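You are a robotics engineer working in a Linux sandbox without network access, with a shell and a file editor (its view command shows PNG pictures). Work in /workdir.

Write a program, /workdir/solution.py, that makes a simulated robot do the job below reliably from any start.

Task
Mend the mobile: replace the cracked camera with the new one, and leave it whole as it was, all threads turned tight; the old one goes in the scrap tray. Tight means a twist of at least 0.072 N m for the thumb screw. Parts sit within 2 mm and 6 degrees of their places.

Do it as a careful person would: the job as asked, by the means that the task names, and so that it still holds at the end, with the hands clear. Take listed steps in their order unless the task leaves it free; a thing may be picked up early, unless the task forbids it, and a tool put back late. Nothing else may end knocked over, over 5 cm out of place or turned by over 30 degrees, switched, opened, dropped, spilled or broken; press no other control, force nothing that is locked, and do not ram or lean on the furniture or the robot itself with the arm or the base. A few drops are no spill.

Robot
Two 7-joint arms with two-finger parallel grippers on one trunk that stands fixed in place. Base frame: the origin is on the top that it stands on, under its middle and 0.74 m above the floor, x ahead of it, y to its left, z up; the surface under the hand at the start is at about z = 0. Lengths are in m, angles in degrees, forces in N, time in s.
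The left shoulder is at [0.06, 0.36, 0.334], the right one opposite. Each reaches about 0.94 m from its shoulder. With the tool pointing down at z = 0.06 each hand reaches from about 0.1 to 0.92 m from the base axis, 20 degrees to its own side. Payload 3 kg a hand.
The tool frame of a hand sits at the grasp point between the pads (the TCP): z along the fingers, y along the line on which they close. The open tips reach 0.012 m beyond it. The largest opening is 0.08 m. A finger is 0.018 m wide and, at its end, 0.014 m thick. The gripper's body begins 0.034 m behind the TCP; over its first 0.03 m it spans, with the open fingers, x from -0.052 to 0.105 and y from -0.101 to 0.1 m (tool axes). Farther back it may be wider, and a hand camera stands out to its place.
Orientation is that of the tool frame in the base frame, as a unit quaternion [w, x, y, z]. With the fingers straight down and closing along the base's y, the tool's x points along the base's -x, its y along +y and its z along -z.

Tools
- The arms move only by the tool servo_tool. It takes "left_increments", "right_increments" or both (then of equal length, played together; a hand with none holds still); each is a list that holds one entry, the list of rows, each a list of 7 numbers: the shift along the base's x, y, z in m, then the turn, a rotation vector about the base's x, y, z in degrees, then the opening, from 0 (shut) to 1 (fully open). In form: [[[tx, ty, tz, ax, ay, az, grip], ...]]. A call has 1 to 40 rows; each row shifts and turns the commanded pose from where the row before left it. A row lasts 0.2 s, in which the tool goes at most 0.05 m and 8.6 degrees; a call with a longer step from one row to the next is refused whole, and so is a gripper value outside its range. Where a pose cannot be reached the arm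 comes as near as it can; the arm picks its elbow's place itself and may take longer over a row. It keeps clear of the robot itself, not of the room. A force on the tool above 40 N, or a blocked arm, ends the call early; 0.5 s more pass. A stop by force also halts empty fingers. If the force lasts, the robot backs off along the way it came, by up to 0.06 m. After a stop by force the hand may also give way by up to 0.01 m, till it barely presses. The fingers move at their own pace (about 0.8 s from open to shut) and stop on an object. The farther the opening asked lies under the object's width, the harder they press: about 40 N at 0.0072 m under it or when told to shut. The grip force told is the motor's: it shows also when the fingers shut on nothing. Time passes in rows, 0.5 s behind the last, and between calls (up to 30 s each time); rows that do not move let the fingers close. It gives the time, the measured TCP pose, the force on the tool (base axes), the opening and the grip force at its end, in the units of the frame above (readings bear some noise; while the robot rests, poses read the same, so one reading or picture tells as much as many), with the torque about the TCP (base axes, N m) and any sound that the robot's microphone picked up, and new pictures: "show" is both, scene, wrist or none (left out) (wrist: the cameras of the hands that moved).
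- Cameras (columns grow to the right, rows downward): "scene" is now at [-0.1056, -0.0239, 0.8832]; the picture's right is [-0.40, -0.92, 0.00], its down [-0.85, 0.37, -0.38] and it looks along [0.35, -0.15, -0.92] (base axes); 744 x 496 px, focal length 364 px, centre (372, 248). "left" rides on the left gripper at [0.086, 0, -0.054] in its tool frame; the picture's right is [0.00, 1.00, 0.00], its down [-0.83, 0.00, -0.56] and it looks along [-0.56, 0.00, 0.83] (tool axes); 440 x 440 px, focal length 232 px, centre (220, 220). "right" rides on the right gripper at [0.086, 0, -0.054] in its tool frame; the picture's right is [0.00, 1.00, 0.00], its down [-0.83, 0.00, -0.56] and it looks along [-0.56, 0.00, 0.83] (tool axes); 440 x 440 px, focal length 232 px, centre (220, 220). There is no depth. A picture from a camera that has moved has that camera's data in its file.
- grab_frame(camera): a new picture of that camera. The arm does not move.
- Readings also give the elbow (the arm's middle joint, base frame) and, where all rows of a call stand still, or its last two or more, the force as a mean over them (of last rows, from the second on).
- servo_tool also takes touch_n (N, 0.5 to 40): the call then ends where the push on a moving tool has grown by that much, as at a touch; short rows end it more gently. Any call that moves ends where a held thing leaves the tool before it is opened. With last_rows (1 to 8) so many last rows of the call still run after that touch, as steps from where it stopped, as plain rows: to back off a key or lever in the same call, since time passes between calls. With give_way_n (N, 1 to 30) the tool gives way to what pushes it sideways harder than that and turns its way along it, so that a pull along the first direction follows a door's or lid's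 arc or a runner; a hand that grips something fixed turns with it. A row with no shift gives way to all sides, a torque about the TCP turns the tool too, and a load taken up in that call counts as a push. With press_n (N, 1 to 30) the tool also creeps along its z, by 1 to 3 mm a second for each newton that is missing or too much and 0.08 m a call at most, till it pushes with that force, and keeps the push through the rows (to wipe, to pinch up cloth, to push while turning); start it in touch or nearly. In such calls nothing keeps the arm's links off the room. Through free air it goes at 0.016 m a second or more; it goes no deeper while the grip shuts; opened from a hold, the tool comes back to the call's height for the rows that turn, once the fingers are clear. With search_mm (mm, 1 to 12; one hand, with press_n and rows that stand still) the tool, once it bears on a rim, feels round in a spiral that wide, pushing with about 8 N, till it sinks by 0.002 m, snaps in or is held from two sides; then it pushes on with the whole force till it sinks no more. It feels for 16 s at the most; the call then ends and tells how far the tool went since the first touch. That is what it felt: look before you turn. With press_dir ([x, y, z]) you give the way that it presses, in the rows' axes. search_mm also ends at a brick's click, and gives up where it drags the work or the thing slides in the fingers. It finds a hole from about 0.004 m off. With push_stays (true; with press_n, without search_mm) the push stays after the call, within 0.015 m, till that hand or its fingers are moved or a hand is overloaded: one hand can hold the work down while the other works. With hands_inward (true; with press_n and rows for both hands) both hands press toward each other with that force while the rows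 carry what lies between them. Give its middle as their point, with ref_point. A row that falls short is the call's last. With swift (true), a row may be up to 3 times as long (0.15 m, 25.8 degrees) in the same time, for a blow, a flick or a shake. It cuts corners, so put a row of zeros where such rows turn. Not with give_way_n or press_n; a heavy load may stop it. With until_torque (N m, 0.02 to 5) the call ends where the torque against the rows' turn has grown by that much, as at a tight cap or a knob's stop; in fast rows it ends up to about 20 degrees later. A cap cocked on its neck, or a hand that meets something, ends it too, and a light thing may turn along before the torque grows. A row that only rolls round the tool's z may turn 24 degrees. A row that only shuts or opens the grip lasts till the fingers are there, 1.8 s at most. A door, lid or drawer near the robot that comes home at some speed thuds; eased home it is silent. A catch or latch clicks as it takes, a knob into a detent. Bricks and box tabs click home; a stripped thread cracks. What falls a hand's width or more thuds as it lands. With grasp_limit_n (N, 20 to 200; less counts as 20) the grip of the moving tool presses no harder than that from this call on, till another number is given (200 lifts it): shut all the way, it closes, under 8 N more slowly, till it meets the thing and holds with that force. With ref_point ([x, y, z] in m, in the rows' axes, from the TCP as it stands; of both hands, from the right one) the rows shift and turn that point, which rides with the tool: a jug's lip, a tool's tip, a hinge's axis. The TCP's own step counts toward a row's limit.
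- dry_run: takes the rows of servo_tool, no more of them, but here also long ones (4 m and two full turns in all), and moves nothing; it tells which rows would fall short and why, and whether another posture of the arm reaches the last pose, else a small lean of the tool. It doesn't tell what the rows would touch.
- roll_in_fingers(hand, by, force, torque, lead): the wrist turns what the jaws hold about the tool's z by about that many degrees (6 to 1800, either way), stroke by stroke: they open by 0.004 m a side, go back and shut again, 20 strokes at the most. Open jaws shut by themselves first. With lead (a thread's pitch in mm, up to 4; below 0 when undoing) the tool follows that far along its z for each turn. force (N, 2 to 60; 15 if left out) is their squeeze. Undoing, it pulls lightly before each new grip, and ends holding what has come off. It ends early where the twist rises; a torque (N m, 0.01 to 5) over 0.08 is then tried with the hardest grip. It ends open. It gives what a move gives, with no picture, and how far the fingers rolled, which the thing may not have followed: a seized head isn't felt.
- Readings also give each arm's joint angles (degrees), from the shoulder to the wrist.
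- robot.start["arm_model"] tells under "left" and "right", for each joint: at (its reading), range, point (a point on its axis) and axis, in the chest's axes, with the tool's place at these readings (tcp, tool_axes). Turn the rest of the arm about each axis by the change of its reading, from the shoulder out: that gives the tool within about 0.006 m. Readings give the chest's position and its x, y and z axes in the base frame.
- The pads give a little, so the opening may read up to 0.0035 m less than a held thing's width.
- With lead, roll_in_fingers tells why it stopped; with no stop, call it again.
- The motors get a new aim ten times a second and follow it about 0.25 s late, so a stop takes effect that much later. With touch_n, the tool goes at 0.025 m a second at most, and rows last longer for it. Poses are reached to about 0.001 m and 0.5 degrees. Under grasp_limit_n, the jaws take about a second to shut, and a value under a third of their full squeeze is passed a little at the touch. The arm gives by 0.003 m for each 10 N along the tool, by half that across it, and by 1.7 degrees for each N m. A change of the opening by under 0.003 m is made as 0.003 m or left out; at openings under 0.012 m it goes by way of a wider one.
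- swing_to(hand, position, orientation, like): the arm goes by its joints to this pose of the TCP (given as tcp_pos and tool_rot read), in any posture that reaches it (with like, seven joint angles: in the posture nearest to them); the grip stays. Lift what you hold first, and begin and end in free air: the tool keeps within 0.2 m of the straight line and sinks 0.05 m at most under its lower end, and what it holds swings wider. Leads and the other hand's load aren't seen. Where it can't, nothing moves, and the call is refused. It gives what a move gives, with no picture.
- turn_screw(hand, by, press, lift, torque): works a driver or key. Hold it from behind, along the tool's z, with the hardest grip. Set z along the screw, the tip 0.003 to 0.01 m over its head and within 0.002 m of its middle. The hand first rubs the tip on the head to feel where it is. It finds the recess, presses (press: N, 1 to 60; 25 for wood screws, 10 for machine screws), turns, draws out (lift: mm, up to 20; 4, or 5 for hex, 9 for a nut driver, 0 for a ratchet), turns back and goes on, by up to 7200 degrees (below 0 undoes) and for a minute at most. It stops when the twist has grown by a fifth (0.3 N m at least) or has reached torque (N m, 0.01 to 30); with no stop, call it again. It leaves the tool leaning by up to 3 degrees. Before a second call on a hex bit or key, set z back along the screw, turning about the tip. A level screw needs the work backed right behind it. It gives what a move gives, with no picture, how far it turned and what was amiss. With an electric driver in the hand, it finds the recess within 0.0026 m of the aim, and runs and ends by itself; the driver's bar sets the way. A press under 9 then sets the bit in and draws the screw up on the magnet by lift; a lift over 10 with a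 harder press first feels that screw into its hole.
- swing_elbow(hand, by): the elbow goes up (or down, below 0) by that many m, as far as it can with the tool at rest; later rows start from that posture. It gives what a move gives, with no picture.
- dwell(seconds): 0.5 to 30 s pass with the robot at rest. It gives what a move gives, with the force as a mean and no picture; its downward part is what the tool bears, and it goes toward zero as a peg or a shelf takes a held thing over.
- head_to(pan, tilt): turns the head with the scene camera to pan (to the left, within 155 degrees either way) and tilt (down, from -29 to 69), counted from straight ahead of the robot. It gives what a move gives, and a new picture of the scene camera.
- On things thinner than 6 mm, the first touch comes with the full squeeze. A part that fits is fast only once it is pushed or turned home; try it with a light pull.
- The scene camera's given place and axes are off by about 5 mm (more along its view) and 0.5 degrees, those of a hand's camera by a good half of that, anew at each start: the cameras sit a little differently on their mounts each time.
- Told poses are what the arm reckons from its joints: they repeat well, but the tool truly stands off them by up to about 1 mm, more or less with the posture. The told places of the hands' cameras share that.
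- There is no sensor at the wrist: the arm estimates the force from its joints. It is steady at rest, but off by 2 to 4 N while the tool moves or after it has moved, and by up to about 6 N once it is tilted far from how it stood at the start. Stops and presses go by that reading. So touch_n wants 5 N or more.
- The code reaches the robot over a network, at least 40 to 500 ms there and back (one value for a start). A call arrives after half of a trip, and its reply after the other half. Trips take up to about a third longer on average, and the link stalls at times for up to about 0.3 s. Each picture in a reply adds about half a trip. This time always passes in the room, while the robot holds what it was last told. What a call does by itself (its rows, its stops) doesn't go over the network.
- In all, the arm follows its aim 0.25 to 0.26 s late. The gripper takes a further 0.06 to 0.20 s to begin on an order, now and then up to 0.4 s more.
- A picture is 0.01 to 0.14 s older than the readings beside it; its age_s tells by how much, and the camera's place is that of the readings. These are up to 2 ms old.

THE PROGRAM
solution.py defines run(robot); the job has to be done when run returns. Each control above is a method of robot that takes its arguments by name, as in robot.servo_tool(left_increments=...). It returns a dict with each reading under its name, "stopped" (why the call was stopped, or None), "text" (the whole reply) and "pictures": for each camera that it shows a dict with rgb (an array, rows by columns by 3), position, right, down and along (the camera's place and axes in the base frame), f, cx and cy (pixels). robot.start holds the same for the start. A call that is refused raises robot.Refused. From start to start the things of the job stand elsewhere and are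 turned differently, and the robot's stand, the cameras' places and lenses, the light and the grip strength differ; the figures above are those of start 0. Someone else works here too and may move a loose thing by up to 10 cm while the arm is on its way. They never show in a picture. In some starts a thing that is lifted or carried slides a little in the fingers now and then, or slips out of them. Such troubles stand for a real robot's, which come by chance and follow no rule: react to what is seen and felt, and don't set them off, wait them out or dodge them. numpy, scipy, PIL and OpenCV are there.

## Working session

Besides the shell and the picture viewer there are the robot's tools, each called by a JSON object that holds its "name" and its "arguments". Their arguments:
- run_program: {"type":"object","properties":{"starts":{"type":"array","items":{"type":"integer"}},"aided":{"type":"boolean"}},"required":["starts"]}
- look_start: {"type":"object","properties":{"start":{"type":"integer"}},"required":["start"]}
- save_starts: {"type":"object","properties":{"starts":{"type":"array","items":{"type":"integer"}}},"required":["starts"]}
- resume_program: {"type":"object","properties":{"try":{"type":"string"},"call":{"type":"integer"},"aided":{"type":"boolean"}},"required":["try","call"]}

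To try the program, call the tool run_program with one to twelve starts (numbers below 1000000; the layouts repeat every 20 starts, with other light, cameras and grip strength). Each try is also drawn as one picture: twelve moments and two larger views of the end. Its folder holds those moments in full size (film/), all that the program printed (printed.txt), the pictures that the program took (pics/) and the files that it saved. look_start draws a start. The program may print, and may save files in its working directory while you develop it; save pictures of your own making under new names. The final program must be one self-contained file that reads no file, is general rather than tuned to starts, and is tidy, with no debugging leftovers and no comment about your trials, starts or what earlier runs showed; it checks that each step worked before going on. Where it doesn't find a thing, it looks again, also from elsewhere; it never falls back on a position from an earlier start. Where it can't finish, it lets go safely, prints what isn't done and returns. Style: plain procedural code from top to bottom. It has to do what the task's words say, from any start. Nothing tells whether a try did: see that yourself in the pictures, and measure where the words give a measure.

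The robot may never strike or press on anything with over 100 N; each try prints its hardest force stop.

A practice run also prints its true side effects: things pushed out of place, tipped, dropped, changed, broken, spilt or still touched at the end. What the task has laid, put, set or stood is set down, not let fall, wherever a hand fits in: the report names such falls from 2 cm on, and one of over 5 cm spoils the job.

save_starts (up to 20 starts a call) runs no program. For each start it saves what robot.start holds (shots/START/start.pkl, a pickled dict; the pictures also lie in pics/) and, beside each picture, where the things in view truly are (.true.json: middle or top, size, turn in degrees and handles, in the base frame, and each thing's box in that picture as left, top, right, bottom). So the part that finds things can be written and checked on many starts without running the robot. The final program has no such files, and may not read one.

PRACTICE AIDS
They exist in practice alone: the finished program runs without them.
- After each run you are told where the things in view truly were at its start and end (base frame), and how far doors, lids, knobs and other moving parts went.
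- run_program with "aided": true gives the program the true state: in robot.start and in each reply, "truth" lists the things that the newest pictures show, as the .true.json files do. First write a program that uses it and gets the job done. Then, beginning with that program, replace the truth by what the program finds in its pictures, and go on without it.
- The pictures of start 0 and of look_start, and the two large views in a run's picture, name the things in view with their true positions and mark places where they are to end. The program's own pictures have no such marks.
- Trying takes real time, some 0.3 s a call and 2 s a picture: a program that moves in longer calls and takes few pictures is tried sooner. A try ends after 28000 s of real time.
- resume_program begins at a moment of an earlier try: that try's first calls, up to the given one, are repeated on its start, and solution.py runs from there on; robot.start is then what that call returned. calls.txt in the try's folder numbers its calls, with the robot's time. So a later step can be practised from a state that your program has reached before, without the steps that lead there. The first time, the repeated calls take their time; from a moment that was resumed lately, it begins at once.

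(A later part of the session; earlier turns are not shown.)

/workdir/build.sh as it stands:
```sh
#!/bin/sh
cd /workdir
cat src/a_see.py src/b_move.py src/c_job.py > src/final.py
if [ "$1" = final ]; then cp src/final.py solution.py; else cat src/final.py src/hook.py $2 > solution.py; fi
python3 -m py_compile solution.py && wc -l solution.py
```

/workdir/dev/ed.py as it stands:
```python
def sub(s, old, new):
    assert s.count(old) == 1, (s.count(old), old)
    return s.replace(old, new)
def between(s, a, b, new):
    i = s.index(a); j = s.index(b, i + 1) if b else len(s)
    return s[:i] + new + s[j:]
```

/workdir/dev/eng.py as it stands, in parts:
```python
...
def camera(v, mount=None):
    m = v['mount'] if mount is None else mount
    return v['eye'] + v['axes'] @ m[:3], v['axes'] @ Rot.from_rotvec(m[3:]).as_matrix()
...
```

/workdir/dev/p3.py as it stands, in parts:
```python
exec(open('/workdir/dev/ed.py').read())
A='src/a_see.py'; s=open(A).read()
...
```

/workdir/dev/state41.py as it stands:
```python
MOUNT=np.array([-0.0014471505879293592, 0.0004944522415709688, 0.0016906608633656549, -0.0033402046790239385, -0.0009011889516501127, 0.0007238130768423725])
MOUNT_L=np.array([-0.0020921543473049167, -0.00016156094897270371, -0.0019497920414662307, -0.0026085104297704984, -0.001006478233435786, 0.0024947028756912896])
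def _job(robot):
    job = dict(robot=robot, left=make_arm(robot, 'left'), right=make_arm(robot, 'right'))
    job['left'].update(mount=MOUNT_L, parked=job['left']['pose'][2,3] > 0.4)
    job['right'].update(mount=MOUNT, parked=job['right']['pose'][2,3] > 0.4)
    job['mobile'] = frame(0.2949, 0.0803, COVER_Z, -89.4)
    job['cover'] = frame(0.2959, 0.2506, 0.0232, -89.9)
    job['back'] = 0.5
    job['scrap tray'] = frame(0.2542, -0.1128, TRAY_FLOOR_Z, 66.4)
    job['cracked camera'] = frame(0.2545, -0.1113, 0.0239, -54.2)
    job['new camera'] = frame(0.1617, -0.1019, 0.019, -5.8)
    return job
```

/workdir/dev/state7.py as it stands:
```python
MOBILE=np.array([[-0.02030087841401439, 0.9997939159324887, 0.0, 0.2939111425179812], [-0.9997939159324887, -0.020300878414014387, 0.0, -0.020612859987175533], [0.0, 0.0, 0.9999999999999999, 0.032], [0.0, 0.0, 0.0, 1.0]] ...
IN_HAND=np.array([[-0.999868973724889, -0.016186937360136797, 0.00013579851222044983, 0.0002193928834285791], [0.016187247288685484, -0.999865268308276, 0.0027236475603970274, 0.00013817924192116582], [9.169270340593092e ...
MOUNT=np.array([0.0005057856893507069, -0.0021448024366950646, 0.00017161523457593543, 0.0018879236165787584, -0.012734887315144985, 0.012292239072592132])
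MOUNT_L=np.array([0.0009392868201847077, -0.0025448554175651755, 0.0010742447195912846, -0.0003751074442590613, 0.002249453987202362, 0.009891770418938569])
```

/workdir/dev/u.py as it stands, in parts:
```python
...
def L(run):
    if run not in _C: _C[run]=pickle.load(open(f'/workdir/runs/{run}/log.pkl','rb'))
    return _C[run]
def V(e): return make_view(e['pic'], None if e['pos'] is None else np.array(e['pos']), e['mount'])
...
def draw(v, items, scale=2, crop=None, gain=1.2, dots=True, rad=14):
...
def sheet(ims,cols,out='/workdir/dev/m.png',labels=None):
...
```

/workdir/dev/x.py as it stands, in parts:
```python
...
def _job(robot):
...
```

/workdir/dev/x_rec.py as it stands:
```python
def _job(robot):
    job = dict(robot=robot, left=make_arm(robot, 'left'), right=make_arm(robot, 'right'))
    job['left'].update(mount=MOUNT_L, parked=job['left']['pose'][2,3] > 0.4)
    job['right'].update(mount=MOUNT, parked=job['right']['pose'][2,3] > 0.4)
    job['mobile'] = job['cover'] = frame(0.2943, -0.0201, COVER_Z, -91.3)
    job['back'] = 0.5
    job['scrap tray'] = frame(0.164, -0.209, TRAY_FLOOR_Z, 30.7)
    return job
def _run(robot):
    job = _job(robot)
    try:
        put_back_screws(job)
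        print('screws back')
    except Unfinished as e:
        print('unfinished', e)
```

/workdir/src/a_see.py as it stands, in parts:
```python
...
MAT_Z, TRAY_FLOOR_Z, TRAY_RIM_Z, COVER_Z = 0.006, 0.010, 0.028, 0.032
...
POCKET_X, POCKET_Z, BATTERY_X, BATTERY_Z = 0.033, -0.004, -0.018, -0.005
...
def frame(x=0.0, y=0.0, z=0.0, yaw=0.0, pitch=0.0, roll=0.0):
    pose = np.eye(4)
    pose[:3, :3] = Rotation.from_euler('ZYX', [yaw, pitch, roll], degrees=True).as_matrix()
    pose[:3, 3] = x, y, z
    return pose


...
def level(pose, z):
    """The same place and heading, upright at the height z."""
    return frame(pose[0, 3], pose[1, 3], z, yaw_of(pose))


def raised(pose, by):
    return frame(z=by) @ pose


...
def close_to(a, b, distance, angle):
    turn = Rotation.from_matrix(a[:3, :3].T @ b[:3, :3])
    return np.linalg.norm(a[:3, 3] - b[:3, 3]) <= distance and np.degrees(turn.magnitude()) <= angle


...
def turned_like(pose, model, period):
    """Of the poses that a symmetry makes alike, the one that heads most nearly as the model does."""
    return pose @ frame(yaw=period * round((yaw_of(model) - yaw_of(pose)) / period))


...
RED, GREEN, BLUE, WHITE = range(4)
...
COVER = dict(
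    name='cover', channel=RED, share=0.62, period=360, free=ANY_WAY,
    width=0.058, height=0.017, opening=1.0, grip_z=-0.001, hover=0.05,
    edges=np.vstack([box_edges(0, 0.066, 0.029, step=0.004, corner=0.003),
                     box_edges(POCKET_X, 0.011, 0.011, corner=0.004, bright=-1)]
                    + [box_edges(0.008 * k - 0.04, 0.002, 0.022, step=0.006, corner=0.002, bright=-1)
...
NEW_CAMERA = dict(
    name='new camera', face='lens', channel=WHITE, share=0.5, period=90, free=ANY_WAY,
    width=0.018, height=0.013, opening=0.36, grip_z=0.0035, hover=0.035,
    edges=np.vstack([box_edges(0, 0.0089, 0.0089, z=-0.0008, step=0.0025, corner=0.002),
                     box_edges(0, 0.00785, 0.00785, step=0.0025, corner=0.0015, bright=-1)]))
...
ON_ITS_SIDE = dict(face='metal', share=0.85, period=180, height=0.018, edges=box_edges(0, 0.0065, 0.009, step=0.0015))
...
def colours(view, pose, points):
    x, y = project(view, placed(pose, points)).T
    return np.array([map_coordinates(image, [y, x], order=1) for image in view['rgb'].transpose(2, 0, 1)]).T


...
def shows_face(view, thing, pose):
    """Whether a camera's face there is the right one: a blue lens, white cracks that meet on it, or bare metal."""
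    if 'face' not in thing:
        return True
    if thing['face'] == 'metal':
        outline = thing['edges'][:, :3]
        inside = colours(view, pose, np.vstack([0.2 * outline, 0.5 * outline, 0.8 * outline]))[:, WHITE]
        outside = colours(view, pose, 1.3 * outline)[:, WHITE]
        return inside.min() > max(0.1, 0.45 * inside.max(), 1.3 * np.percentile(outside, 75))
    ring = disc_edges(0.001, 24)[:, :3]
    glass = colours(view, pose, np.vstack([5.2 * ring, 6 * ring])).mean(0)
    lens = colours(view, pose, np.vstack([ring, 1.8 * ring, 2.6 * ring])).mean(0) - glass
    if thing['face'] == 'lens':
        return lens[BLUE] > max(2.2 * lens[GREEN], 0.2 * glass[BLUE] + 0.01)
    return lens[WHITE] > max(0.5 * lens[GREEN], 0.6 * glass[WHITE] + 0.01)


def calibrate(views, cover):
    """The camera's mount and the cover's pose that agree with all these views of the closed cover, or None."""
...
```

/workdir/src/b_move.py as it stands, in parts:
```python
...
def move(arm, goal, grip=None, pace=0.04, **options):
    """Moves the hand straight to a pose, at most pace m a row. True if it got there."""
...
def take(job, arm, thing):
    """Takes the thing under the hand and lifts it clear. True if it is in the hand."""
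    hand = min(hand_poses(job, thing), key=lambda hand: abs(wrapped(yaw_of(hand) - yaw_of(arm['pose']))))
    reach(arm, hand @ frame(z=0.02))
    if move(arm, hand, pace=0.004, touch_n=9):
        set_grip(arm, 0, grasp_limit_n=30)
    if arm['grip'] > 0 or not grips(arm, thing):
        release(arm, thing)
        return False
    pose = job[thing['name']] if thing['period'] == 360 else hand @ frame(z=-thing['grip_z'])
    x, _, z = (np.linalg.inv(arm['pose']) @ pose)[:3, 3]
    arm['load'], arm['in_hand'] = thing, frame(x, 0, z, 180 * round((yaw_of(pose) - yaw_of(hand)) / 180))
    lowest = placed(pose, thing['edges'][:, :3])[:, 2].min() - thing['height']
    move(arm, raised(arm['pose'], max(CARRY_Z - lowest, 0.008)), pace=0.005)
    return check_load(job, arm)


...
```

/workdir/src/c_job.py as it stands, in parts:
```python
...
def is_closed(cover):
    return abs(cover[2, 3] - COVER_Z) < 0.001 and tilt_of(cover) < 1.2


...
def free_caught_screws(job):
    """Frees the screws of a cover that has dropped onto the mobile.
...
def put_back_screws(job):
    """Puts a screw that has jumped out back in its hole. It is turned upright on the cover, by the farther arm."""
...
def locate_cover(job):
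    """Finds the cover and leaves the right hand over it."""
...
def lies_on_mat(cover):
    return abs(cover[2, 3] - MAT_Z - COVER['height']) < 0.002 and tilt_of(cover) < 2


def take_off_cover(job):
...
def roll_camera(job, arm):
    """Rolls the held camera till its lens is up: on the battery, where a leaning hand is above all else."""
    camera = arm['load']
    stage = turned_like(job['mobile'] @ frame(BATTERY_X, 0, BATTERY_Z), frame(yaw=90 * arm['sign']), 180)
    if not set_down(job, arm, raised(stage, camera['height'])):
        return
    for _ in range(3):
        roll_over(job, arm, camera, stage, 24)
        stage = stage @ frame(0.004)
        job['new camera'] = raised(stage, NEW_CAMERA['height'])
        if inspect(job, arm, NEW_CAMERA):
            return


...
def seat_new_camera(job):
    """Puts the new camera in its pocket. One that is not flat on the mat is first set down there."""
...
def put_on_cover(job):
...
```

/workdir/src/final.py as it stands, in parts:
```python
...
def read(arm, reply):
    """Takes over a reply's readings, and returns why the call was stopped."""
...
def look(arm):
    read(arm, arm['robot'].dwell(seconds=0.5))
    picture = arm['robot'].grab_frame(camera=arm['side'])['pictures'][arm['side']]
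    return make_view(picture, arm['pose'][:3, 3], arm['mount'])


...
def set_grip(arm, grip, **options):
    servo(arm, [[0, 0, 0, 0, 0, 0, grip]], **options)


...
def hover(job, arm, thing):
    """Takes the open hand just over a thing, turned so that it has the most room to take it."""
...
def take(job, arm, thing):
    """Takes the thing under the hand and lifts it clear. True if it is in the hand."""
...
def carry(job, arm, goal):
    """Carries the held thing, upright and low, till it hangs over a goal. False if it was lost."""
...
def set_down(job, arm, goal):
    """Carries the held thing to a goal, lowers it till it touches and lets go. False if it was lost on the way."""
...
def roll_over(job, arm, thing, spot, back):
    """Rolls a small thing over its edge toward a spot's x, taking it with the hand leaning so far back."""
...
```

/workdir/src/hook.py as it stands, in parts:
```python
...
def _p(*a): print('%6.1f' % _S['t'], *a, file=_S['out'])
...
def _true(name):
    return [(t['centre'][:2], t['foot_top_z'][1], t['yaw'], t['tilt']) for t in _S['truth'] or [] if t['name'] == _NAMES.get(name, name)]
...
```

View /workdir/dev/m.png

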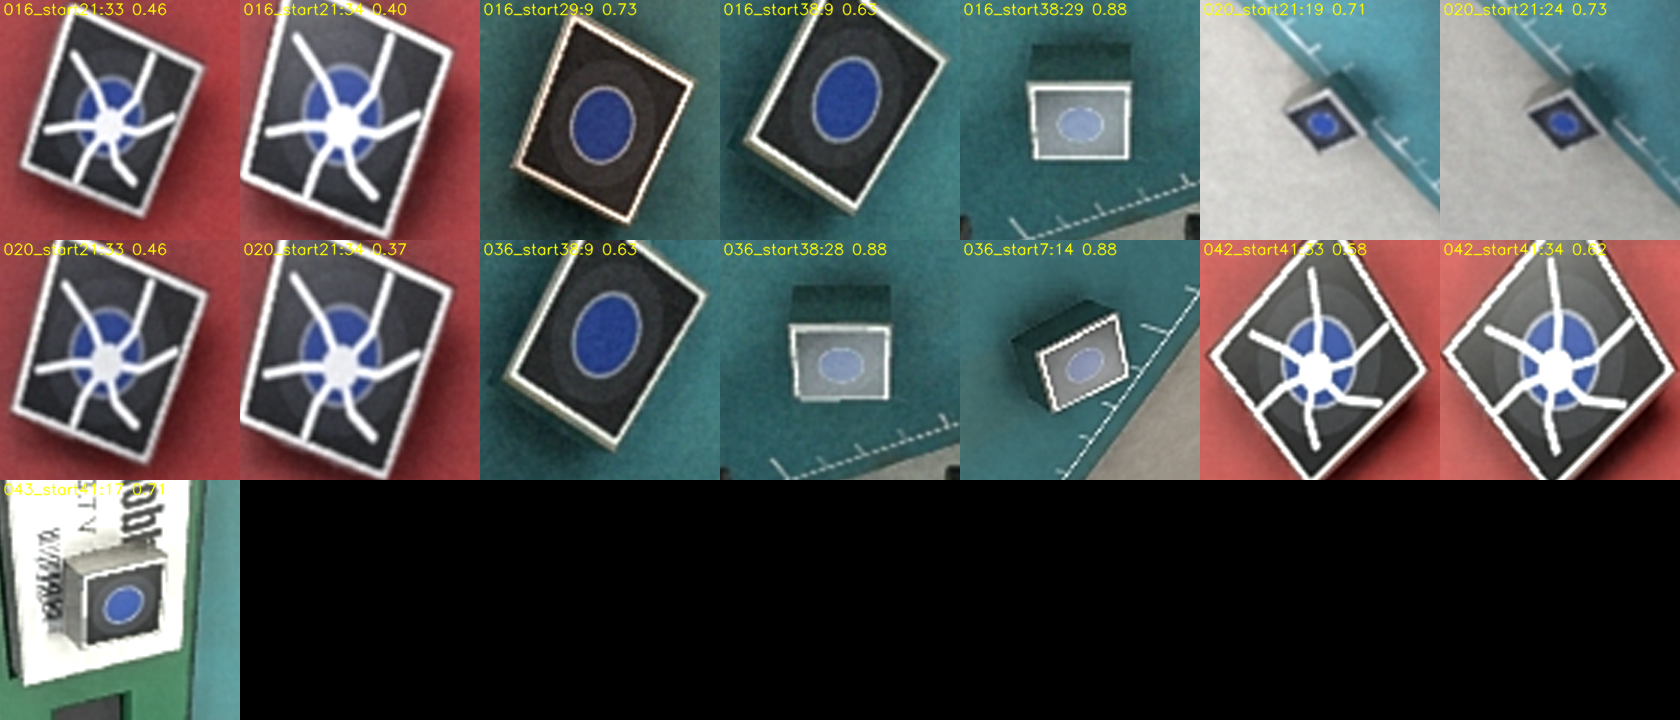

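```bash
cd /workdir && python3 - <<'E'
exec(open('dev/ed.py').read())
s=open('src/a_see.py').read()
s=sub(s,"""    glass = colours(view, pose, np.vstack([5.2 * ring, 6 * ring])).mean(0)
    lens = colours(view, pose, np.vstack([ring, 1.8 * ring, 2.6 * ring])).mean(0) - glass
    if thing['face'] == 'lens':
        return lens[BLUE] > max(2.2 * lens[GREEN], 0.2 * glass[BLUE] + 0.01)
    return lens[WHITE] > max(0.5 * lens[GREEN], 0.6 * glass[WHITE] + 0.01)
""","""    glass = colours(view, pose, np.vstack([5.2 * ring, 6 * ring]))
    lens = colours(view, pose, np.vstack([ring, 1.8 * ring, 2.6 * ring]))
    brighter = lens.mean(0) - glass.mean(0)
    if thing['face'] == 'lens':
        return (brighter[BLUE] > max(2.2 * brighter[GREEN], 0.2 * glass[:, BLUE].mean() + 0.01)
                and np.percentile(lens[:, BLUE], 10) > 0.7 * np.percentile(glass[:, BLUE], 90))
    return brighter[WHITE] > max(0.5 * brighter[GREEN], 0.6 * glass[:, WHITE].mean() + 0.01)
""")
open('src/a_see.py','w').write(s)
s=open('src/c_job.py').read()
s=sub(s,"""    for _ in range(3):
        roll_over(job, arm, camera, stage, 24)
        stage = stage @ frame(0.004)
""","""    for rolls in (1, 2) if camera['height'] == ON_ITS_SIDE['height'] else (2,):
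        for _ in range(rolls):
            roll_over(job, arm, camera, stage, 24)
            stage = stage @ frame(0.004)
""")
open('src/c_job.py','w').write(s)
E
cat > dev/p.py <<'E'
FIRST = (0.22, -0.01, 0.05, -90, 45)
CASES = []
E
cat > dev/x_cam2.py <<'E'
def _run(robot):
    job = _job(robot)
    arm = job['left']; arm['grip'] = 0; arm['load'] = NEW_CAMERA; arm['in_hand'] = frame(0, 0, -0.0032)
    try:
        stage = turned_like(job['mobile'] @ frame(BATTERY_X, 0, BATTERY_Z), frame(yaw=-90), 180)
        set_down(job, arm, raised(stage, 0.013))
        roll_over(job, arm, NEW_CAMERA, stage, 24)
        side = dict(NEW_CAMERA, **ON_ITS_SIDE)
        job['new camera'] = raised(stage @ frame(0.004), 0.018)
        hover(job, arm, side); look(arm); _p('ROLLED', _true('new camera'))
        take(job, arm, side)
        set_down(job, arm, frame(0.2, 0.03, 0.024, -60))
        seat_new_camera(job)
        _p('SEATED', _true('new camera'))
        print('done')
    except Unfinished as e:
        print('unfinished', e)
E
cat dev/state41.py dev/x_cam2.py > dev/x.py && ./build.sh hook dev/x.py
```

```text
1351 solution.py
```

{"name": "resume_program", "arguments": {"try": "042_start41", "call": 181, "aided": true}}

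```text
start 41: the program ran to its end; ended at 596 s after 179 calls; force stops 0; side effects: none; picture: runs/044_start41/film.png
truly, at the start (base frame, m): new camera middle [0.162, -0.102, 0.013], turned -5.0 degrees; yellow back cover middle [0.295, 0.08, 0.023], turned -90.0 degrees; scrap top [0.254, -0.112, 0.01], turned -114.0 degrees; rugged mobile leaflet middle [0.578, 0.106, 0.133], turned -89.0 degrees; scrap tray middle [0.254, -0.112, 0.017], turned -114.0 degrees; rugged mobile middle [0.295, 0.08, 0.018], turned -90.0 degrees; teal work mat middle [0.31, 0.08, 0.008], turned -90.0 degrees
truly, at the end (base frame, m): thick phone battery middle [0.294, 0.098, 0.021], turned -90.0 degrees; new camera middle [0.295, 0.047, 0.022], turned 90.0 degrees; yellow back cover middle [0.296, 0.251, 0.015], turned -90.0 degrees; cracked camera middle [0.254, -0.112, 0.017], turned -54.0 degrees; scrap top [0.254, -0.112, 0.01], turned -114.0 degrees; rugged mobile middle [0.294, 0.08, 0.018], turned -90.0 degrees; teal work mat middle [0.31, 0.08, 0.008], turned -90.0 degrees; scrap tray middle [0.254, -0.112, 0.017], turned -114.0 degrees; rugged mobile leaflet middle [0.578, 0.106, 0.133], turned -89.0 degrees
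done
```

```bash
cd /workdir && grep -v "^ *[0-9.]*   #" runs/044_start41/trace.txt | cut -c1-200; grep '!!' runs/044_start41/trace.txt | cut -c1-200
```

```text
 332.5 = check_load (True, '[0.0 0.0 -3.2 | 0.0 0.0 0.0]')
 338.6 = set_down (True, '[294.7 98.3 40.0 | -89.4 0.0 0.0]')
 344.5 = take_leaning ('[294.7 98.3 27.0 | -89.4 0.0 0.0]', '[294.3 101.2 42.1 | -89.4 -24.2 -0.1]', 0.0174)
 356.1 ROLLED [([0.295, 0.092], 0.045, 131.0, 90)]
 361.7 = check_load (True, '[-0.8 0.0 -3.9 | 0.0 0.0 0.0]')
 364.6 = check_load (True, '[-0.8 0.0 -3.9 | 0.0 0.0 0.0]')
 372.7 = set_down (True, '[200.0 30.0 24.0 | -60.0 0.0 0.0]')
 376.7 v1 spot seek<seat_new_camera new camera None 0.73 true [([0.201, 0.027], 0.024, 105.0, 90)]
 384.2 v2 spot seek<seat_new_camera new camera None 0.77 true [([0.201, 0.027], 0.024, 105.0, 90)]
 391.2 v3 spot seek<seat_new_camera new camera None 0.62 true [([0.201, 0.027], 0.024, 105.0, 90)]
 396.6 v4 spot seek<seat_new_camera new camera None 0.81 true [([0.201, 0.027], 0.024, 105.0, 90)]
 403.3 v5 spot seek<seat_new_camera new camera None 0.81 true []
 416.6 v6 spot seek<seat_new_camera new camera None 0.77 true []
 423.6 v7 spot seek<seat_new_camera new camera None 0.81 true []
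 435.6 v8 spot seek<seat_new_camera new camera None 1.00 true []
 442.4 v9 spot seek<seat_new_camera new camera None 0.75 true []
 449.1 v10 spot seek<seat_new_camera new camera None 0.46 true []
 459.9 v11 spot seek<seat_new_camera new camera None 0.73 true []
 459.9 v1 spot seek<seat_new_camera new camera [200.9 27.1 22.6 | -60.5 1.7 -0.9] 1.00 true []
 466.2 v12 match look_inside<seat_new_camera open mobile [294.5 80.5 32.0 | -89.6 0.0 0.0] 0.87 true [([0.295, 0.081], 0.029, -89.0, 0)]
 466.2 = look_inside [294.7 80.5 32.0 | -89.4 0.0 0.0]
 469.5 v13 find_near inspect<seat_new_camera new camera [200.7 28.1 23.9 | -60.4 -1.3 0.1] 0.95 true [([0.201, 0.027], 0.024, 105.0, 90)]
 469.5 = inspect (True, 'metal', 0.018, '[200.7 28.1 24.0 | -60.5 0.0 0.0]')
 476.4 = check_load (True, '[-0.4 0.0 -3.2 | 0.0 0.0 0.0]')
 479.2 = check_load (True, '[-0.4 0.0 -3.2 | 0.0 0.0 0.0]')
 485.2 = set_down (True, '[294.6 98.5 45.0 | -89.4 0.0 0.0]')
 490.8 = take_leaning ('[294.6 98.5 27.0 | -89.4 0.0 0.0]', '[294.2 100.9 42.0 | -89.5 -24.0 0.1]', 0.0174)
 502.0 v14 find_near inspect<roll_camera<seat_new_camera new camera None 0.56 true [([0.295, 0.093], 0.04, -91.0, 180)]
 502.0 = inspect (False, 'lens', 0.013, '[294.6 94.5 40.0 | -89.4 0.0 0.0]')
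 508.5 = take_leaning ('[294.6 94.5 27.0 | -89.4 0.0 0.0]', '[295.3 97.6 41.8 | -89.4 -23.9 -0.2]', 0.017)
 525.0 = take_leaning ('[294.6 90.5 27.0 | -89.4 0.0 0.0]', '[294.7 93.4 42.2 | -89.6 -24.1 0.2]', 0.0174)
 536.3 v15 find_near inspect<roll_camera<seat_new_camera new camera [294.8 85.5 40.5 | -90.0 -3.2 -0.5] 0.75 true [([0.295, 0.085], 0.04, 91.0, 0)]
 536.3 = inspect (True, 'lens', 0.013, '[294.8 85.5 40.5 | -90.0 -3.2 -0.5]')
 539.4 v16 spot seek<seat_new_camera new camera [294.7 84.3 39.3 | -88.4 -5.7 1.7] 0.73 true [([0.295, 0.085], 0.04, 91.0, 0)]
 543.4 v17 match look_inside<seat_new_camera open mobile [294.2 80.3 32.0 | -90.0 0.0 0.0] 0.91 true [([0.294, 0.08], 0.029, -90.0, 0)]
 543.4 = look_inside [294.3 80.3 32.0 | -90.0 0.0 0.0]
 545.9 v18 find_near inspect<seat_new_camera new camera [294.7 86.0 41.1 | -89.3 -1.1 0.5] 0.73 true [([0.295, 0.085], 0.04, 91.0, 0)]
 545.9 = inspect (True, 'lens', 0.013, '[294.7 86.0 41.1 | -89.3 -1.1 0.5]')
 551.9 = check_load (True, '[-0.2 0.0 -3.1 | 0.0 0.0 0.0]')
 554.3 = check_load (True, '[-0.2 0.0 -3.1 | 0.0 0.0 0.0]')
 562.4 = set_down (True, '[219.3 80.2 19.0 | -90.0 0.0 0.0]')
 565.3 v19 spot seek<seat_new_camera new camera [218.8 80.0 20.7 | -89.9 -4.4 2.0] 0.94 true [([0.219, 0.079], 0.019, 90.0, 0)]
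 567.9 v20 match look_inside<seat_new_camera open mobile [293.9 80.2 32.0 | -90.0 0.0 0.0] 0.91 true [([0.294, 0.08], 0.029, -90.0, 0)]
 567.9 = look_inside [294.0 80.2 32.0 | -90.0 0.0 0.0]
 571.3 v21 find_near inspect<seat_new_camera new camera [218.6 78.9 18.2 | -89.4 -2.7 0.6] 0.88 true [([0.219, 0.079], 0.019, 90.0, 0)]
 571.3 = inspect (True, 'lens', 0.013, '[218.6 79.9 19.0 | -89.8 0.0 0.0]')
 578.3 = check_load (True, '[1.0 0.0 -3.7 | 0.0 0.0 0.0]')
 581.0 = check_load (True, '[1.0 0.0 -3.7 | 0.0 0.0 0.0]')
 587.6 = set_down (True, '[294.0 47.2 28.0 | -90.0 0.0 0.0]')
 590.8 v22 spot seek<seat_new_camera new camera [294.7 48.1 30.0 | -90.2 -2.8 -0.2] 1.00 true [([0.295, 0.047], 0.028, 90.0, 0)]
 593.3 v23 match look_inside<seat_new_camera open mobile [293.9 80.2 32.0 | -89.9 0.0 0.0] 0.93 true [([0.294, 0.08], 0.029, -90.0, 0)]
 593.3 = look_inside [294.1 80.2 32.0 | -90.0 0.0 0.0]
 595.7 v24 find_near inspect<seat_new_camera new camera [294.4 47.6 28.8 | -90.8 -2.0 -0.8] 0.88 true [([0.295, 0.047], 0.028, 90.0, 0)]
 595.7 = inspect (True, 'lens', 0.013, '[294.4 47.2 28.0 | -90.6 0.0 0.0]')
 595.7 SEATED [([0.295, 0.047], 0.028, 90.0, 0)]
 336.5   #4 move<set_down l [0.2951, 0.0975, 0.0434] w 0.017 F [-0.9, 0.2, 1.0] J [50, 12, -1, 163, 4, 5, -44] !! stopped in row 13 (left hand): the force on the tool changed by as much as was asked; 
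 370.6   #28 move<set_down l [0.2003, 0.0291, 0.028] w 0.017 F [0.7, 1.0, 1.2] J [85, 17, -10, 159, 33, 5, -18] !! stopped in row 24 (left hand): the force on the tool changed by as much as was asked;
 483.1   #89 move<set_down<roll_camera l [0.2946, 0.0976, 0.0481] w 0.017 F [0.3, 1.3, 0.3] J [16, 13, 23, 161, -36, 9, -15] !! stopped in row 13 (left hand): the force on the tool changed by as much 
 515.6   #111 move<let_go_leaning<roll_over l [0.2949, 0.0862, 0.0449] w 0.017 F [-0.5, 2.4, -0.6] J [118, 43, -54, 136, 16, 59, -43] !! stopped in row 9 (left hand): the force on the tool changed by 
 530.6   #121 move<let_go_leaning<roll_over l [0.2949, 0.0823, 0.0445] w 0.0174 F [0.1, 2.5, -0.5] J [118, 43, -53, 135, 16, 60, -43] !! stopped in row 9 (left hand): the force on the tool changed by 
 560.2   #145 move<set_down<seat_new_camera l [0.2188, 0.0802, 0.0234] w 0.017 F [-0.6, 0.9, 0.2] J [97, 19, -21, 160, 69, 7, -81] !! stopped in row 23 (left hand): the force on the tool changed by as
 585.5   #166 move<set_down<seat_new_camera l [0.2943, 0.0473, 0.0345] w 0.017 F [0.3, 0.9, 3.0] J [78, 19, -18, 154, 33, 10, -61] !! stopped in row 16 (left hand): the force on the tool changed by as
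```

```bash
cd /workdir && cat > dev/x_cov.py <<'E'
def _run(robot):
    job = _job(robot)
    arm = job['right']; arm['grip'] = 0; arm['load'] = COVER; arm['in_hand'] = IN_HAND
    job['mobile'] = MOBILE
    job['new camera'] = MOBILE @ frame(POCKET_X, 0, POCKET_Z)
    job['cracked camera'] = frame(0.164, -0.209, 0.023)
    try:
        for k, case in enumerate(CASES):
            if k:
                free_caught_screws(job)
                locate_cover(job)
                assert take(job, arm, COVER)
            carry(job, arm, job['mobile'] @ frame(*case))
            set_grip(arm, 0.76); arm['load'] = None
            set_grip(arm, 0); check = arm['pose']
            job['cover'] = arm['pose'] @ arm['in_hand']
            locate_cover(job)
            _p('DROPPED', case, _true('cover'), _true('thumb screw'))
            if not (is_closed(job['cover']) and close_to(job['cover'], job['mobile'], 0.003, 3)):
                if not lies_on_mat(job['cover']):
                    free_caught_screws(job)
                    take_off_cover(job)
                seat_new_camera(job)
                put_on_cover(job)
            else:
                job['mobile'] = job['cover'] = level(job['cover'], COVER_Z)
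            put_back_screws(job)
            _p('CLOSED', _true('cover'), _true('thumb screw'))
        print('done')
    except Unfinished as e:
        print('unfinished', e)
E
cat > dev/p.py <<'E'
CASES = [(0.004, 0.014, 0, 8), (-0.03, 0.045, 0, 0)]
E
cat dev/state7.py dev/x_rec.py dev/x_cov.py dev/p.py > dev/x.py && ./build.sh hook dev/x.py
```

```text
1372 solution.py
```

{"name": "resume_program", "arguments": {"try": "037_start7", "call": 214, "aided": true}}

```text
start 7: the program ran to its end; ended at 699 s after 267 calls; force stops 0; side effects: none; picture: runs/045_start7/film.png
truly, at the start (base frame, m): new camera middle [0.192, -0.084, 0.013], turned -132.0 degrees; yellow back cover middle [0.295, -0.02, 0.023], turned -90.0 degrees; scrap top [0.165, -0.209, 0.01], turned 30.0 degrees; rugged mobile leaflet middle [0.578, -0.037, 0.133], turned -91.0 degrees; teal work mat middle [0.31, -0.02, 0.008], turned -90.0 degrees; rugged mobile middle [0.295, -0.02, 0.018], turned -90.0 degrees
truly, at the end (base frame, m): thick phone battery middle [0.296, -0.003, 0.021], turned -90.0 degrees; new camera middle [0.295, -0.053, 0.022], turned -90.0 degrees; yellow back cover middle [0.341, 0.008, 0.025], turned -90.0 degrees; thumb screw middle [0.347, 0.064, 0.035], turned -157.0 degrees; thumb screw middle [0.345, -0.047, 0.033], turned -161.0 degrees; cracked camera middle [0.164, -0.209, 0.017], turned -119.0 degrees; scrap top [0.165, -0.209, 0.01], turned 30.0 degrees; teal work mat middle [0.31, -0.02, 0.008], turned -90.0 degrees; rugged mobile middle [0.295, -0.021, 0.018], turned -90.0 degrees; rugged mobile leaflet middle [0.578, -0.037, 0.133], turned -91.0 degrees; scrap tray middle [0.165, -0.209, 0.017], turned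 30.0 degrees
unfinished the cover does not get onto the mat
```

```bash
cd /workdir && grep -v "^ *[0-9.]*   #" runs/045_start7/trace.txt | cut -c1-200; grep '!!' runs/045_start7/trace.txt | cut -c1-200
```

```text
 358.6 v0 find_near check_load<carry cover [307.5 -24.9 57.2 | -83.5 -0.3 0.0] 0.94 true [([0.308, -0.025], 0.057, -83.0, 0)]
 358.6 = check_load (True, '[0.2 0.1 -3.6 | 179.1 -0.0 0.1]')
 365.6 v1 spot seek<locate_cover cover [303.4 -27.3 39.6 | -82.7 6.5 -5.4] 0.98 true [([0.303, -0.026], 0.05, -82.0, 8)]
 369.6 v2 find_near inspect<locate_cover cover [303.3 -27.6 39.2 | -82.7 6.4 -5.4] 0.99 true [([0.303, -0.026], 0.05, -82.0, 8)]
 369.6 = inspect (True, None, 0.017, '[303.3 -27.6 39.2 | -82.7 6.4 -5.4]')
 369.6 DROPPED (0.004, 0.014, 0, 8) [([0.303, -0.026], 0.05, -82.0, 8)] [([0.296, 0.027], 0.056, 110.0, 8), ([0.312, -0.082], 0.043, 106.0, 8)]
 377.2 = free_spot [293.9 149.4 23.0 | -91.2 0.0 0.0]
 381.7 v4 spot seek<locate_cover<take_off_cover cover [303.3 -27.7 39.5 | -82.7 6.5 -5.4] 0.98 true [([0.303, -0.026], 0.05, -82.0, 8)]
 385.8 v5 find_near inspect<locate_cover<take_off_cover cover [303.0 -27.5 39.7 | -82.7 6.4 -5.4] 0.99 true [([0.303, -0.026], 0.05, -82.0, 8)]
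 385.8 = inspect (True, None, 0.017, '[303.0 -27.5 39.7 | -82.7 6.4 -5.4]')
 395.3 v6 find_near check_load<take<take_off_cover cover [302.4 -27.6 66.1 | -82.8 6.5 -5.6] 0.91 true [([0.302, -0.027], 0.076, -82.0, 8)]
 395.3 = check_load (True, '[-0.0 0.1 1.1 | 180.0 0.1 -0.5]')
 401.1 v7 find_near check_load<carry<set_down cover [293.5 149.1 57.7 | -91.3 0.3 -0.2] 0.86 true [([0.294, 0.149], 0.058, -90.0, 0)]
 401.1 = check_load (True, '[-0.1 0.1 1.1 | 179.9 0.0 -0.3]')
 408.1 = release cover at [294.8 150.1 27.8 | -91.3 -0.2 -0.2]
 410.3 = set_down (True, '[293.9 149.4 23.0 | -91.2 0.0 0.0]')
 412.6 v8 spot seek<locate_cover<take_off_cover cover [286.3 149.2 23.5 | -94.2 -0.2 0.1] 0.99 true [([0.286, 0.149], 0.023, -93.0, 0)]
 417.7 v9 find_near inspect<locate_cover<take_off_cover cover [286.0 149.1 23.3 | -94.2 -0.1 0.1] 0.98 true [([0.286, 0.149], 0.023, -93.0, 0)]
 417.7 = inspect (True, None, 0.017, '[286.0 149.1 23.3 | -94.2 -0.1 0.1]')
 421.7 v10 spot seek<seat_new_camera new camera [293.9 -53.1 27.6 | -91.4 2.1 -1.3] 1.00 true [([0.294, -0.054], 0.028, -90.0, 0)]
 424.4 v11 match look_inside<seat_new_camera open mobile [294.1 -20.9 32.0 | -91.3 0.0 0.0] 0.97 true [([0.295, -0.021], 0.029, -90.0, 0)]
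 424.4 = look_inside [294.1 -20.8 32.0 | -91.2 0.0 0.0]
 427.4 v12 find_near inspect<seat_new_camera new camera [293.8 -53.8 28.5 | -91.4 1.0 1.5] 0.85 true [([0.294, -0.054], 0.028, -90.0, 0)]
 427.4 = inspect (True, 'lens', 0.013, '[293.9 -53.4 28.0 | -91.0 0.0 0.0]')
 431.8 v13 match look_inside<put_on_cover open mobile [294.3 -20.7 32.0 | -91.2 0.0 0.0] 0.88 true [([0.295, -0.021], 0.029, -90.0, 0)]
 431.8 = look_inside [294.3 -20.5 32.0 | -91.2 0.0 0.0]
 435.3 v14 spot seek<locate_cover<put_on_cover cover [286.1 149.0 23.5 | -94.2 -0.1 0.2] 0.99 true [([0.286, 0.149], 0.023, -93.0, 0)]
 440.3 v15 find_near inspect<locate_cover<put_on_cover cover [286.2 149.2 23.1 | -94.2 -0.0 0.0] 0.98 true [([0.286, 0.149], 0.023, -93.0, 0)]
 440.3 = inspect (True, None, 0.017, '[286.2 149.2 23.1 | -94.2 -0.0 0.0]')
 449.7 v16 find_near check_load<take<put_on_cover cover [285.3 149.3 56.8 | -94.3 0.1 0.2] 0.88 true [([0.286, 0.149], 0.057, -93.0, 0)]
 449.7 = check_load (True, '[-0.0 0.1 1.6 | 179.9 -0.0 0.1]')
 455.2 v17 find_near check_load<carry<lower_cover cover [294.5 -19.9 57.3 | -91.3 -0.4 0.0] 0.90 true [([0.295, -0.02], 0.058, -90.0, 0)]
 455.2 = check_load (True, '[-0.0 0.1 1.5 | 179.8 -0.2 -0.0]')
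 459.6 v18 find_near check_load<lower_cover<put_on_cover cover [294.7 -20.7 44.2 | -91.3 0.1 0.0] 0.90 true [([0.295, -0.021], 0.044, -90.0, 0)]
 459.6 = check_load (True, '[-0.0 0.1 1.5 | 179.9 -0.2 -0.1]')
 473.1 = line_up ('[294.3 -20.5 40.0 | -91.2 0.0 0.0]', '[294.1 -20.2 40.2 | -91.2 0.1 0.0]', '[-0.0 -0.1 1.5 | 179.9 -0.2 -0.1]')
 473.1 = release cover at [294.1 -20.2 40.2 | -91.2 0.1 0.0]
 477.8 v20 spot seek<locate_cover<put_on_cover cover [294.3 -21.3 32.4 | -91.1 -0.1 0.1] 0.96 true [([0.295, -0.021], 0.032, -90.0, 0)]
 481.9 v21 find_near inspect<locate_cover<put_on_cover cover [294.5 -21.2 32.3 | -91.1 -0.1 0.0] 0.95 true [([0.295, -0.021], 0.032, -90.0, 0)]
 481.9 = inspect (True, None, 0.017, '[294.5 -21.2 32.3 | -91.1 -0.1 0.0]')
 486.9 v22 find_near look_at_screw<put_back_screws cover [293.4 -21.3 32.3 | -91.0 -0.1 -0.1] 0.93 true [([0.295, -0.021], 0.032, -90.0, 0)]
 486.9 = look_at_screw ('12.6', [([0.295, 0.035], 0.045, 101.0, 0), ([0.294, -0.076], 0.045, 101.0, 0)])
 490.7 v23 find_near look_at_screw<put_back_screws cover [295.2 -21.5 32.0 | -91.1 -0.1 -0.1] 0.92 true [([0.295, -0.021], 0.032, -90.0, 0)]
 490.7 = look_at_screw ('12.7', [([0.295, 0.035], 0.045, 101.0, 0), ([0.294, -0.076], 0.045, 101.0, 0)])
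 490.7 CLOSED [([0.295, -0.021], 0.032, -90.0, 0)] [([0.295, 0.035], 0.045, 101.0, 0), ([0.294, -0.076], 0.045, 101.0, 0)]
 504.2 v24 find_near comes_free<free_caught_screws cover [294.3 -20.8 32.0 | -91.3 0.2 -0.0] 0.73 true [([0.295, -0.021], 0.032, -90.0, 0)]
 507.4 = comes_free True
 520.9 v25 find_near comes_free<free_caught_screws cover [295.5 -21.2 32.4 | -91.0 0.1 0.0] 0.78 true [([0.295, -0.021], 0.032, -90.0, 0)]
 524.0 = comes_free True
 528.5 v26 spot seek<locate_cover cover [294.2 -21.0 32.2 | -90.9 -0.1 -0.0] 0.97 true [([0.295, -0.021], 0.032, -90.0, 0)]
 532.8 v27 find_near inspect<locate_cover cover [294.5 -20.9 32.2 | -91.0 -0.1 -0.0] 0.95 true [([0.295, -0.021], 0.032, -90.0, 0)]
 532.8 = inspect (True, None, 0.017, '[294.5 -20.9 32.2 | -91.0 -0.1 -0.0]')
 541.9 v28 find_near check_load<take cover [295.1 -21.0 56.6 | -91.3 -0.0 0.1] 0.92 true [([0.295, -0.021], 0.056, -90.0, 0)]
 541.9 = check_load (True, '[-0.1 0.2 0.9 | -179.9 -0.0 0.2]')
 546.1 v29 find_near check_load<carry cover [340.5 7.9 57.4 | -90.8 -0.1 -0.1] 0.86 true [([0.341, 0.008], 0.058, -90.0, 0)]
 546.1 = check_load (True, '[-0.1 0.1 0.9 | -179.9 -0.0 0.1]')
 554.0 v30 spot seek<locate_cover cover [343.9 7.5 32.8 | -90.8 0.0 -21.8] 0.93 true [([0.341, 0.008], 0.043, -90.0, 22)]
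 558.5 v31 find_near inspect<locate_cover cover [343.9 7.9 32.8 | -90.7 -0.4 -21.5] 0.97 true [([0.341, 0.008], 0.043, -90.0, 22)]
 558.5 = inspect (True, None, 0.017, '[343.9 7.9 32.8 | -90.7 -0.4 -21.5]')
 558.5 DROPPED (-0.03, 0.045, 0, 0) [([0.341, 0.008], 0.043, -90.0, 22)] [([0.347, 0.064], 0.048, -157.0, 42), ([0.345, -0.047], 0.044, -161.0, 22)]
 566.1 = free_spot [295.4 158.5 23.0 | -91.1 0.0 0.0]
 570.2 v33 spot seek<locate_cover<take_off_cover cover [343.9 7.7 32.8 | -90.9 -0.1 -21.7] 0.93 true [([0.341, 0.008], 0.043, -90.0, 22)]
 574.7 v34 find_near inspect<locate_cover<take_off_cover cover [344.0 7.7 32.9 | -90.8 -0.4 -21.7] 0.97 true [([0.341, 0.008], 0.043, -90.0, 22)]
 574.7 = inspect (True, None, 0.017, '[344.0 7.7 32.9 | -90.8 -0.4 -21.7]')
 582.5 v35 spot seek<locate_cover<take_off_cover cover [343.7 7.7 32.9 | -90.9 -0.1 -21.7] 0.93 true [([0.341, 0.008], 0.043, -90.0, 22)]
 586.7 v36 find_near inspect<locate_cover<take_off_cover cover [344.0 7.8 32.9 | -90.8 -0.4 -21.7] 0.97 true [([0.341, 0.008], 0.043, -90.0, 22)]
 586.7 = inspect (True, None, 0.017, '[344.0 7.8 32.9 | -90.8 -0.4 -21.7]')
 594.2 = free_spot [295.4 158.5 23.0 | -91.1 0.0 0.0]
 598.3 v38 spot seek<locate_cover<take_off_cover cover [343.9 7.8 32.9 | -90.9 -0.2 -21.7] 0.92 true [([0.341, 0.008], 0.043, -90.0, 22)]
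 602.5 v39 find_near inspect<locate_cover<take_off_cover cover [343.7 8.0 32.7 | -90.7 -0.5 -21.6] 0.97 true [([0.341, 0.008], 0.043, -90.0, 22)]
 602.5 = inspect (True, None, 0.017, '[343.7 8.0 32.7 | -90.7 -0.5 -21.6]')
 610.4 v40 spot seek<locate_cover<take_off_cover cover [343.9 7.7 32.7 | -90.9 -0.2 -21.6] 0.94 true [([0.341, 0.008], 0.043, -90.0, 22)]
 615.0 v41 find_near inspect<locate_cover<take_off_cover cover [343.9 7.8 32.8 | -90.7 -0.4 -21.6] 0.97 true [([0.341, 0.008], 0.043, -90.0, 22)]
 615.0 = inspect (True, None, 0.017, '[343.9 7.8 32.8 | -90.7 -0.4 -21.6]')
 622.4 = free_spot [295.4 158.5 23.0 | -91.1 0.0 0.0]
 626.5 v43 spot seek<locate_cover<take_off_cover cover [344.0 7.7 33.2 | -90.9 -0.1 -21.6] 0.93 true [([0.341, 0.008], 0.043, -90.0, 22)]
 630.6 v44 find_near inspect<locate_cover<take_off_cover cover [343.9 7.9 32.7 | -90.8 -0.4 -21.7] 0.97 true [([0.341, 0.008], 0.043, -90.0, 22)]
 630.6 = inspect (True, None, 0.017, '[343.9 7.9 32.7 | -90.8 -0.4 -21.7]')
 638.5 v45 spot seek<locate_cover<take_off_cover cover [343.9 7.7 32.9 | -90.9 -0.2 -21.7] 0.93 true [([0.341, 0.008], 0.043, -90.0, 22)]
 642.5 v46 find_near inspect<locate_cover<take_off_cover cover [344.0 7.9 33.0 | -90.8 -0.4 -21.6] 0.97 true [([0.341, 0.008], 0.043, -90.0, 22)]
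 642.5 = inspect (True, None, 0.017, '[344.0 7.9 33.0 | -90.8 -0.4 -21.6]')
 650.3 = free_spot [295.4 158.5 23.0 | -91.1 0.0 0.0]
 654.4 v48 spot seek<locate_cover<take_off_cover cover [343.7 7.7 32.8 | -90.8 -0.1 -21.7] 0.92 true [([0.341, 0.008], 0.043, -90.0, 22)]
 658.5 v49 find_near inspect<locate_cover<take_off_cover cover [344.0 7.8 32.6 | -90.8 -0.4 -21.8] 0.97 true [([0.341, 0.008], 0.043, -90.0, 22)]
 658.5 = inspect (True, None, 0.017, '[344.0 7.8 32.6 | -90.8 -0.4 -21.8]')
 666.5 v50 spot seek<locate_cover<take_off_cover cover [343.9 7.7 32.8 | -90.8 -0.1 -21.7] 0.92 true [([0.341, 0.008], 0.043, -90.0, 22)]
 670.6 v51 find_near inspect<locate_cover<take_off_cover cover [344.0 7.8 32.9 | -90.8 -0.4 -21.5] 0.97 true [([0.341, 0.008], 0.043, -90.0, 22)]
 670.6 = inspect (True, None, 0.017, '[344.0 7.8 32.9 | -90.8 -0.4 -21.5]')
 678.0 = free_spot [295.4 158.5 23.0 | -91.1 0.0 0.0]
 682.1 v53 spot seek<locate_cover<take_off_cover cover [343.7 7.4 33.0 | -90.9 -0.2 -21.7] 0.94 true [([0.341, 0.008], 0.043, -90.0, 22)]
 686.2 v54 find_near inspect<locate_cover<take_off_cover cover [344.0 7.9 32.7 | -90.8 -0.4 -21.7] 0.98 true [([0.341, 0.008], 0.043, -90.0, 22)]
 686.2 = inspect (True, None, 0.017, '[344.0 7.9 32.7 | -90.8 -0.4 -21.7]')
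 694.0 v55 spot seek<locate_cover<take_off_cover cover [344.0 7.9 32.9 | -90.9 -0.2 -21.7] 0.93 true [([0.341, 0.008], 0.043, -90.0, 22)]
 698.6 v56 find_near inspect<locate_cover<take_off_cover cover [343.8 7.8 32.8 | -90.7 -0.4 -21.6] 0.97 true [([0.341, 0.008], 0.043, -90.0, 22)]
 698.6 = inspect (True, None, 0.017, '[343.8 7.8 32.8 | -90.7 -0.4 -21.6]')
 408.1   #36 move<set_down<take_off_cover r [0.2949, 0.1501, 0.0267] w 0.0574 F [1.3, -0.9, -0.4] J [72, 34, -6, 122, 7, 24, -28] !! stopped in row 22 (right hand): the force on the tool changed by as
 578.2   #175 move<take<take_off_cover r [0.346, 0.008, 0.0373] w 0.0799 F [1.4, -0.5, 1.3] J [38, 26, 10, 132, 18, 39, -58] !! stopped in row 5 (right hand): the force on the tool changed by as much 
 606.1   #196 move<take<take_off_cover r [0.3463, 0.0084, 0.0374] w 0.0799 F [2.2, -0.9, 2.3] J [38, 26, 10, 132, 18, 39, -57] !! stopped in row 6 (right hand): the force on the tool changed by as muc
 634.2   #217 move<take<take_off_cover r [0.3457, 0.0081, 0.0369] w 0.0799 F [2.1, 0.1, 0.5] J [38, 26, 10, 132, 18, 38, -57] !! stopped in row 5 (right hand): the force on the tool changed by as much
 662.2   #238 move<take<take_off_cover r [0.3459, 0.0081, 0.0371] w 0.0795 F [0.6, 0.2, 1.6] J [38, 26, 10, 132, 19, 38, -58] !! stopped in row 5 (right hand): the force on the tool changed by as much
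 689.8   #259 move<take<take_off_cover r [0.3465, 0.0081, 0.0372] w 0.0799 F [1.4, 0.6, 1.4] J [38, 26, 10, 132, 18, 39, -57] !! stopped in row 5 (right hand): the force on the tool changed by as much
```

```bash
cd /workdir && python3 - <<'E'
exec(open('dev/ed.py').read())
s=open('src/b_move.py').read()
s=sub(s,"""    if move(arm, hand, pace=0.004, touch_n=9):
        set_grip(arm, 0, grasp_limit_n=30)
""","""    move(arm, hand, pace=0.004, touch_n=9)
    if close_to(arm['pose'], hand, 0.007, 3):
        set_grip(arm, 0, grasp_limit_n=30)
""")
open('src/b_move.py','w').write(s)
E
./build.sh; grep "^ *[0-9.]*   #" runs/045_start7/trace.txt | awk '($1>400 && $1<413) || ($1>565 && $1<583)' | cut -c1-170; python3 - <<'E'
exec(open('/workdir/dev/u.py').read())
Lg=L('045_start7')
sheet([draw(V(Lg[i]),[],scale=1) for i in (2,3,7,8,9,30,31,34)],4,labels=[str(i) for i in (2,3,7,8,9,30,31,34)])
E
```

```text
1322 solution.py
 403.1   #35 move<set_down<take_off_cover r [0.2947, 0.1495, 0.0542] w 0.0578 F [0.3, 0.1, 0.0] J [73, 30, -7, 124, 6, 27, -28] 
 408.1   #36 move<set_down<take_off_cover r [0.2949, 0.1501, 0.0267] w 0.0574 F [1.3, -0.9, -0.4] J [72, 34, -6, 122, 7, 24, -28] !! stopped in row 22 (right hand): the f
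 409.0   #37 set_grip<release<release r [0.2948, 0.1501, 0.0266] w 0.0799 F [1.8, 0.1, -1.2] J [72, 34, -6, 122, 7, 24, -28] 
 410.3   #38 move<release<release r [0.2944, 0.1495, 0.0762] w 0.0799 F [0.8, -0.7, 0.2] J [72, 27, -6, 124, 5, 29, -27] 
 411.5   #39 move<reach<travel r [0.2943, 0.1494, 0.1305] w 0.0799 F [0.9, 0.7, -1.3] J [69, 20, -4, 125, 2, 35, -41] 
 565.1   #165 move<reach<travel r [0.3251, 0.1487, 0.2203] w 0.0799 F [1.0, -0.8, -0.6] J [59, 12, 3, 120, -1, 47, 63] 
 569.2   #168 move<reach<travel r [0.344, 0.0075, 0.1295] w 0.0799 F [0.5, 0.3, 0.2] J [44, 8, 8, 145, -3, 28, -36] 
 573.6   #171 move<reach<travel r [0.3622, 0.0079, 0.078] w 0.0799 F [2.3, 0.2, -0.8] J [37, 22, 9, 130, 18, 45, -58] 
 576.5   #174 move<reach<take r [0.3509, 0.0081, 0.0503] w 0.0799 F [1.2, 0.2, -0.1] J [38, 25, 10, 131, 18, 41, -58] 
 578.2   #175 move<take<take_off_cover r [0.346, 0.008, 0.0373] w 0.0799 F [1.4, -0.5, 1.3] J [38, 26, 10, 132, 18, 39, -58] !! stopped in row 5 (right hand): the force o
 579.0   #176 set_grip<release<release r [0.346, 0.008, 0.0373] w 0.0795 F [1.3, -0.4, 1.2] J [38, 26, 10, 132, 18, 39, -58] 
 580.3   #177 move<release<release r [0.365, 0.0075, 0.084] w 0.0799 F [1.0, -0.8, -0.5] J [37, 21, 9, 130, 17, 46, -57] 
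 581.5   #178 move<reach<travel r [0.3433, 0.0081, 0.1297] w 0.0799 F [0.9, -0.4, 0.5] J [46, 8, 6, 145, -2, 28, -36] 
```

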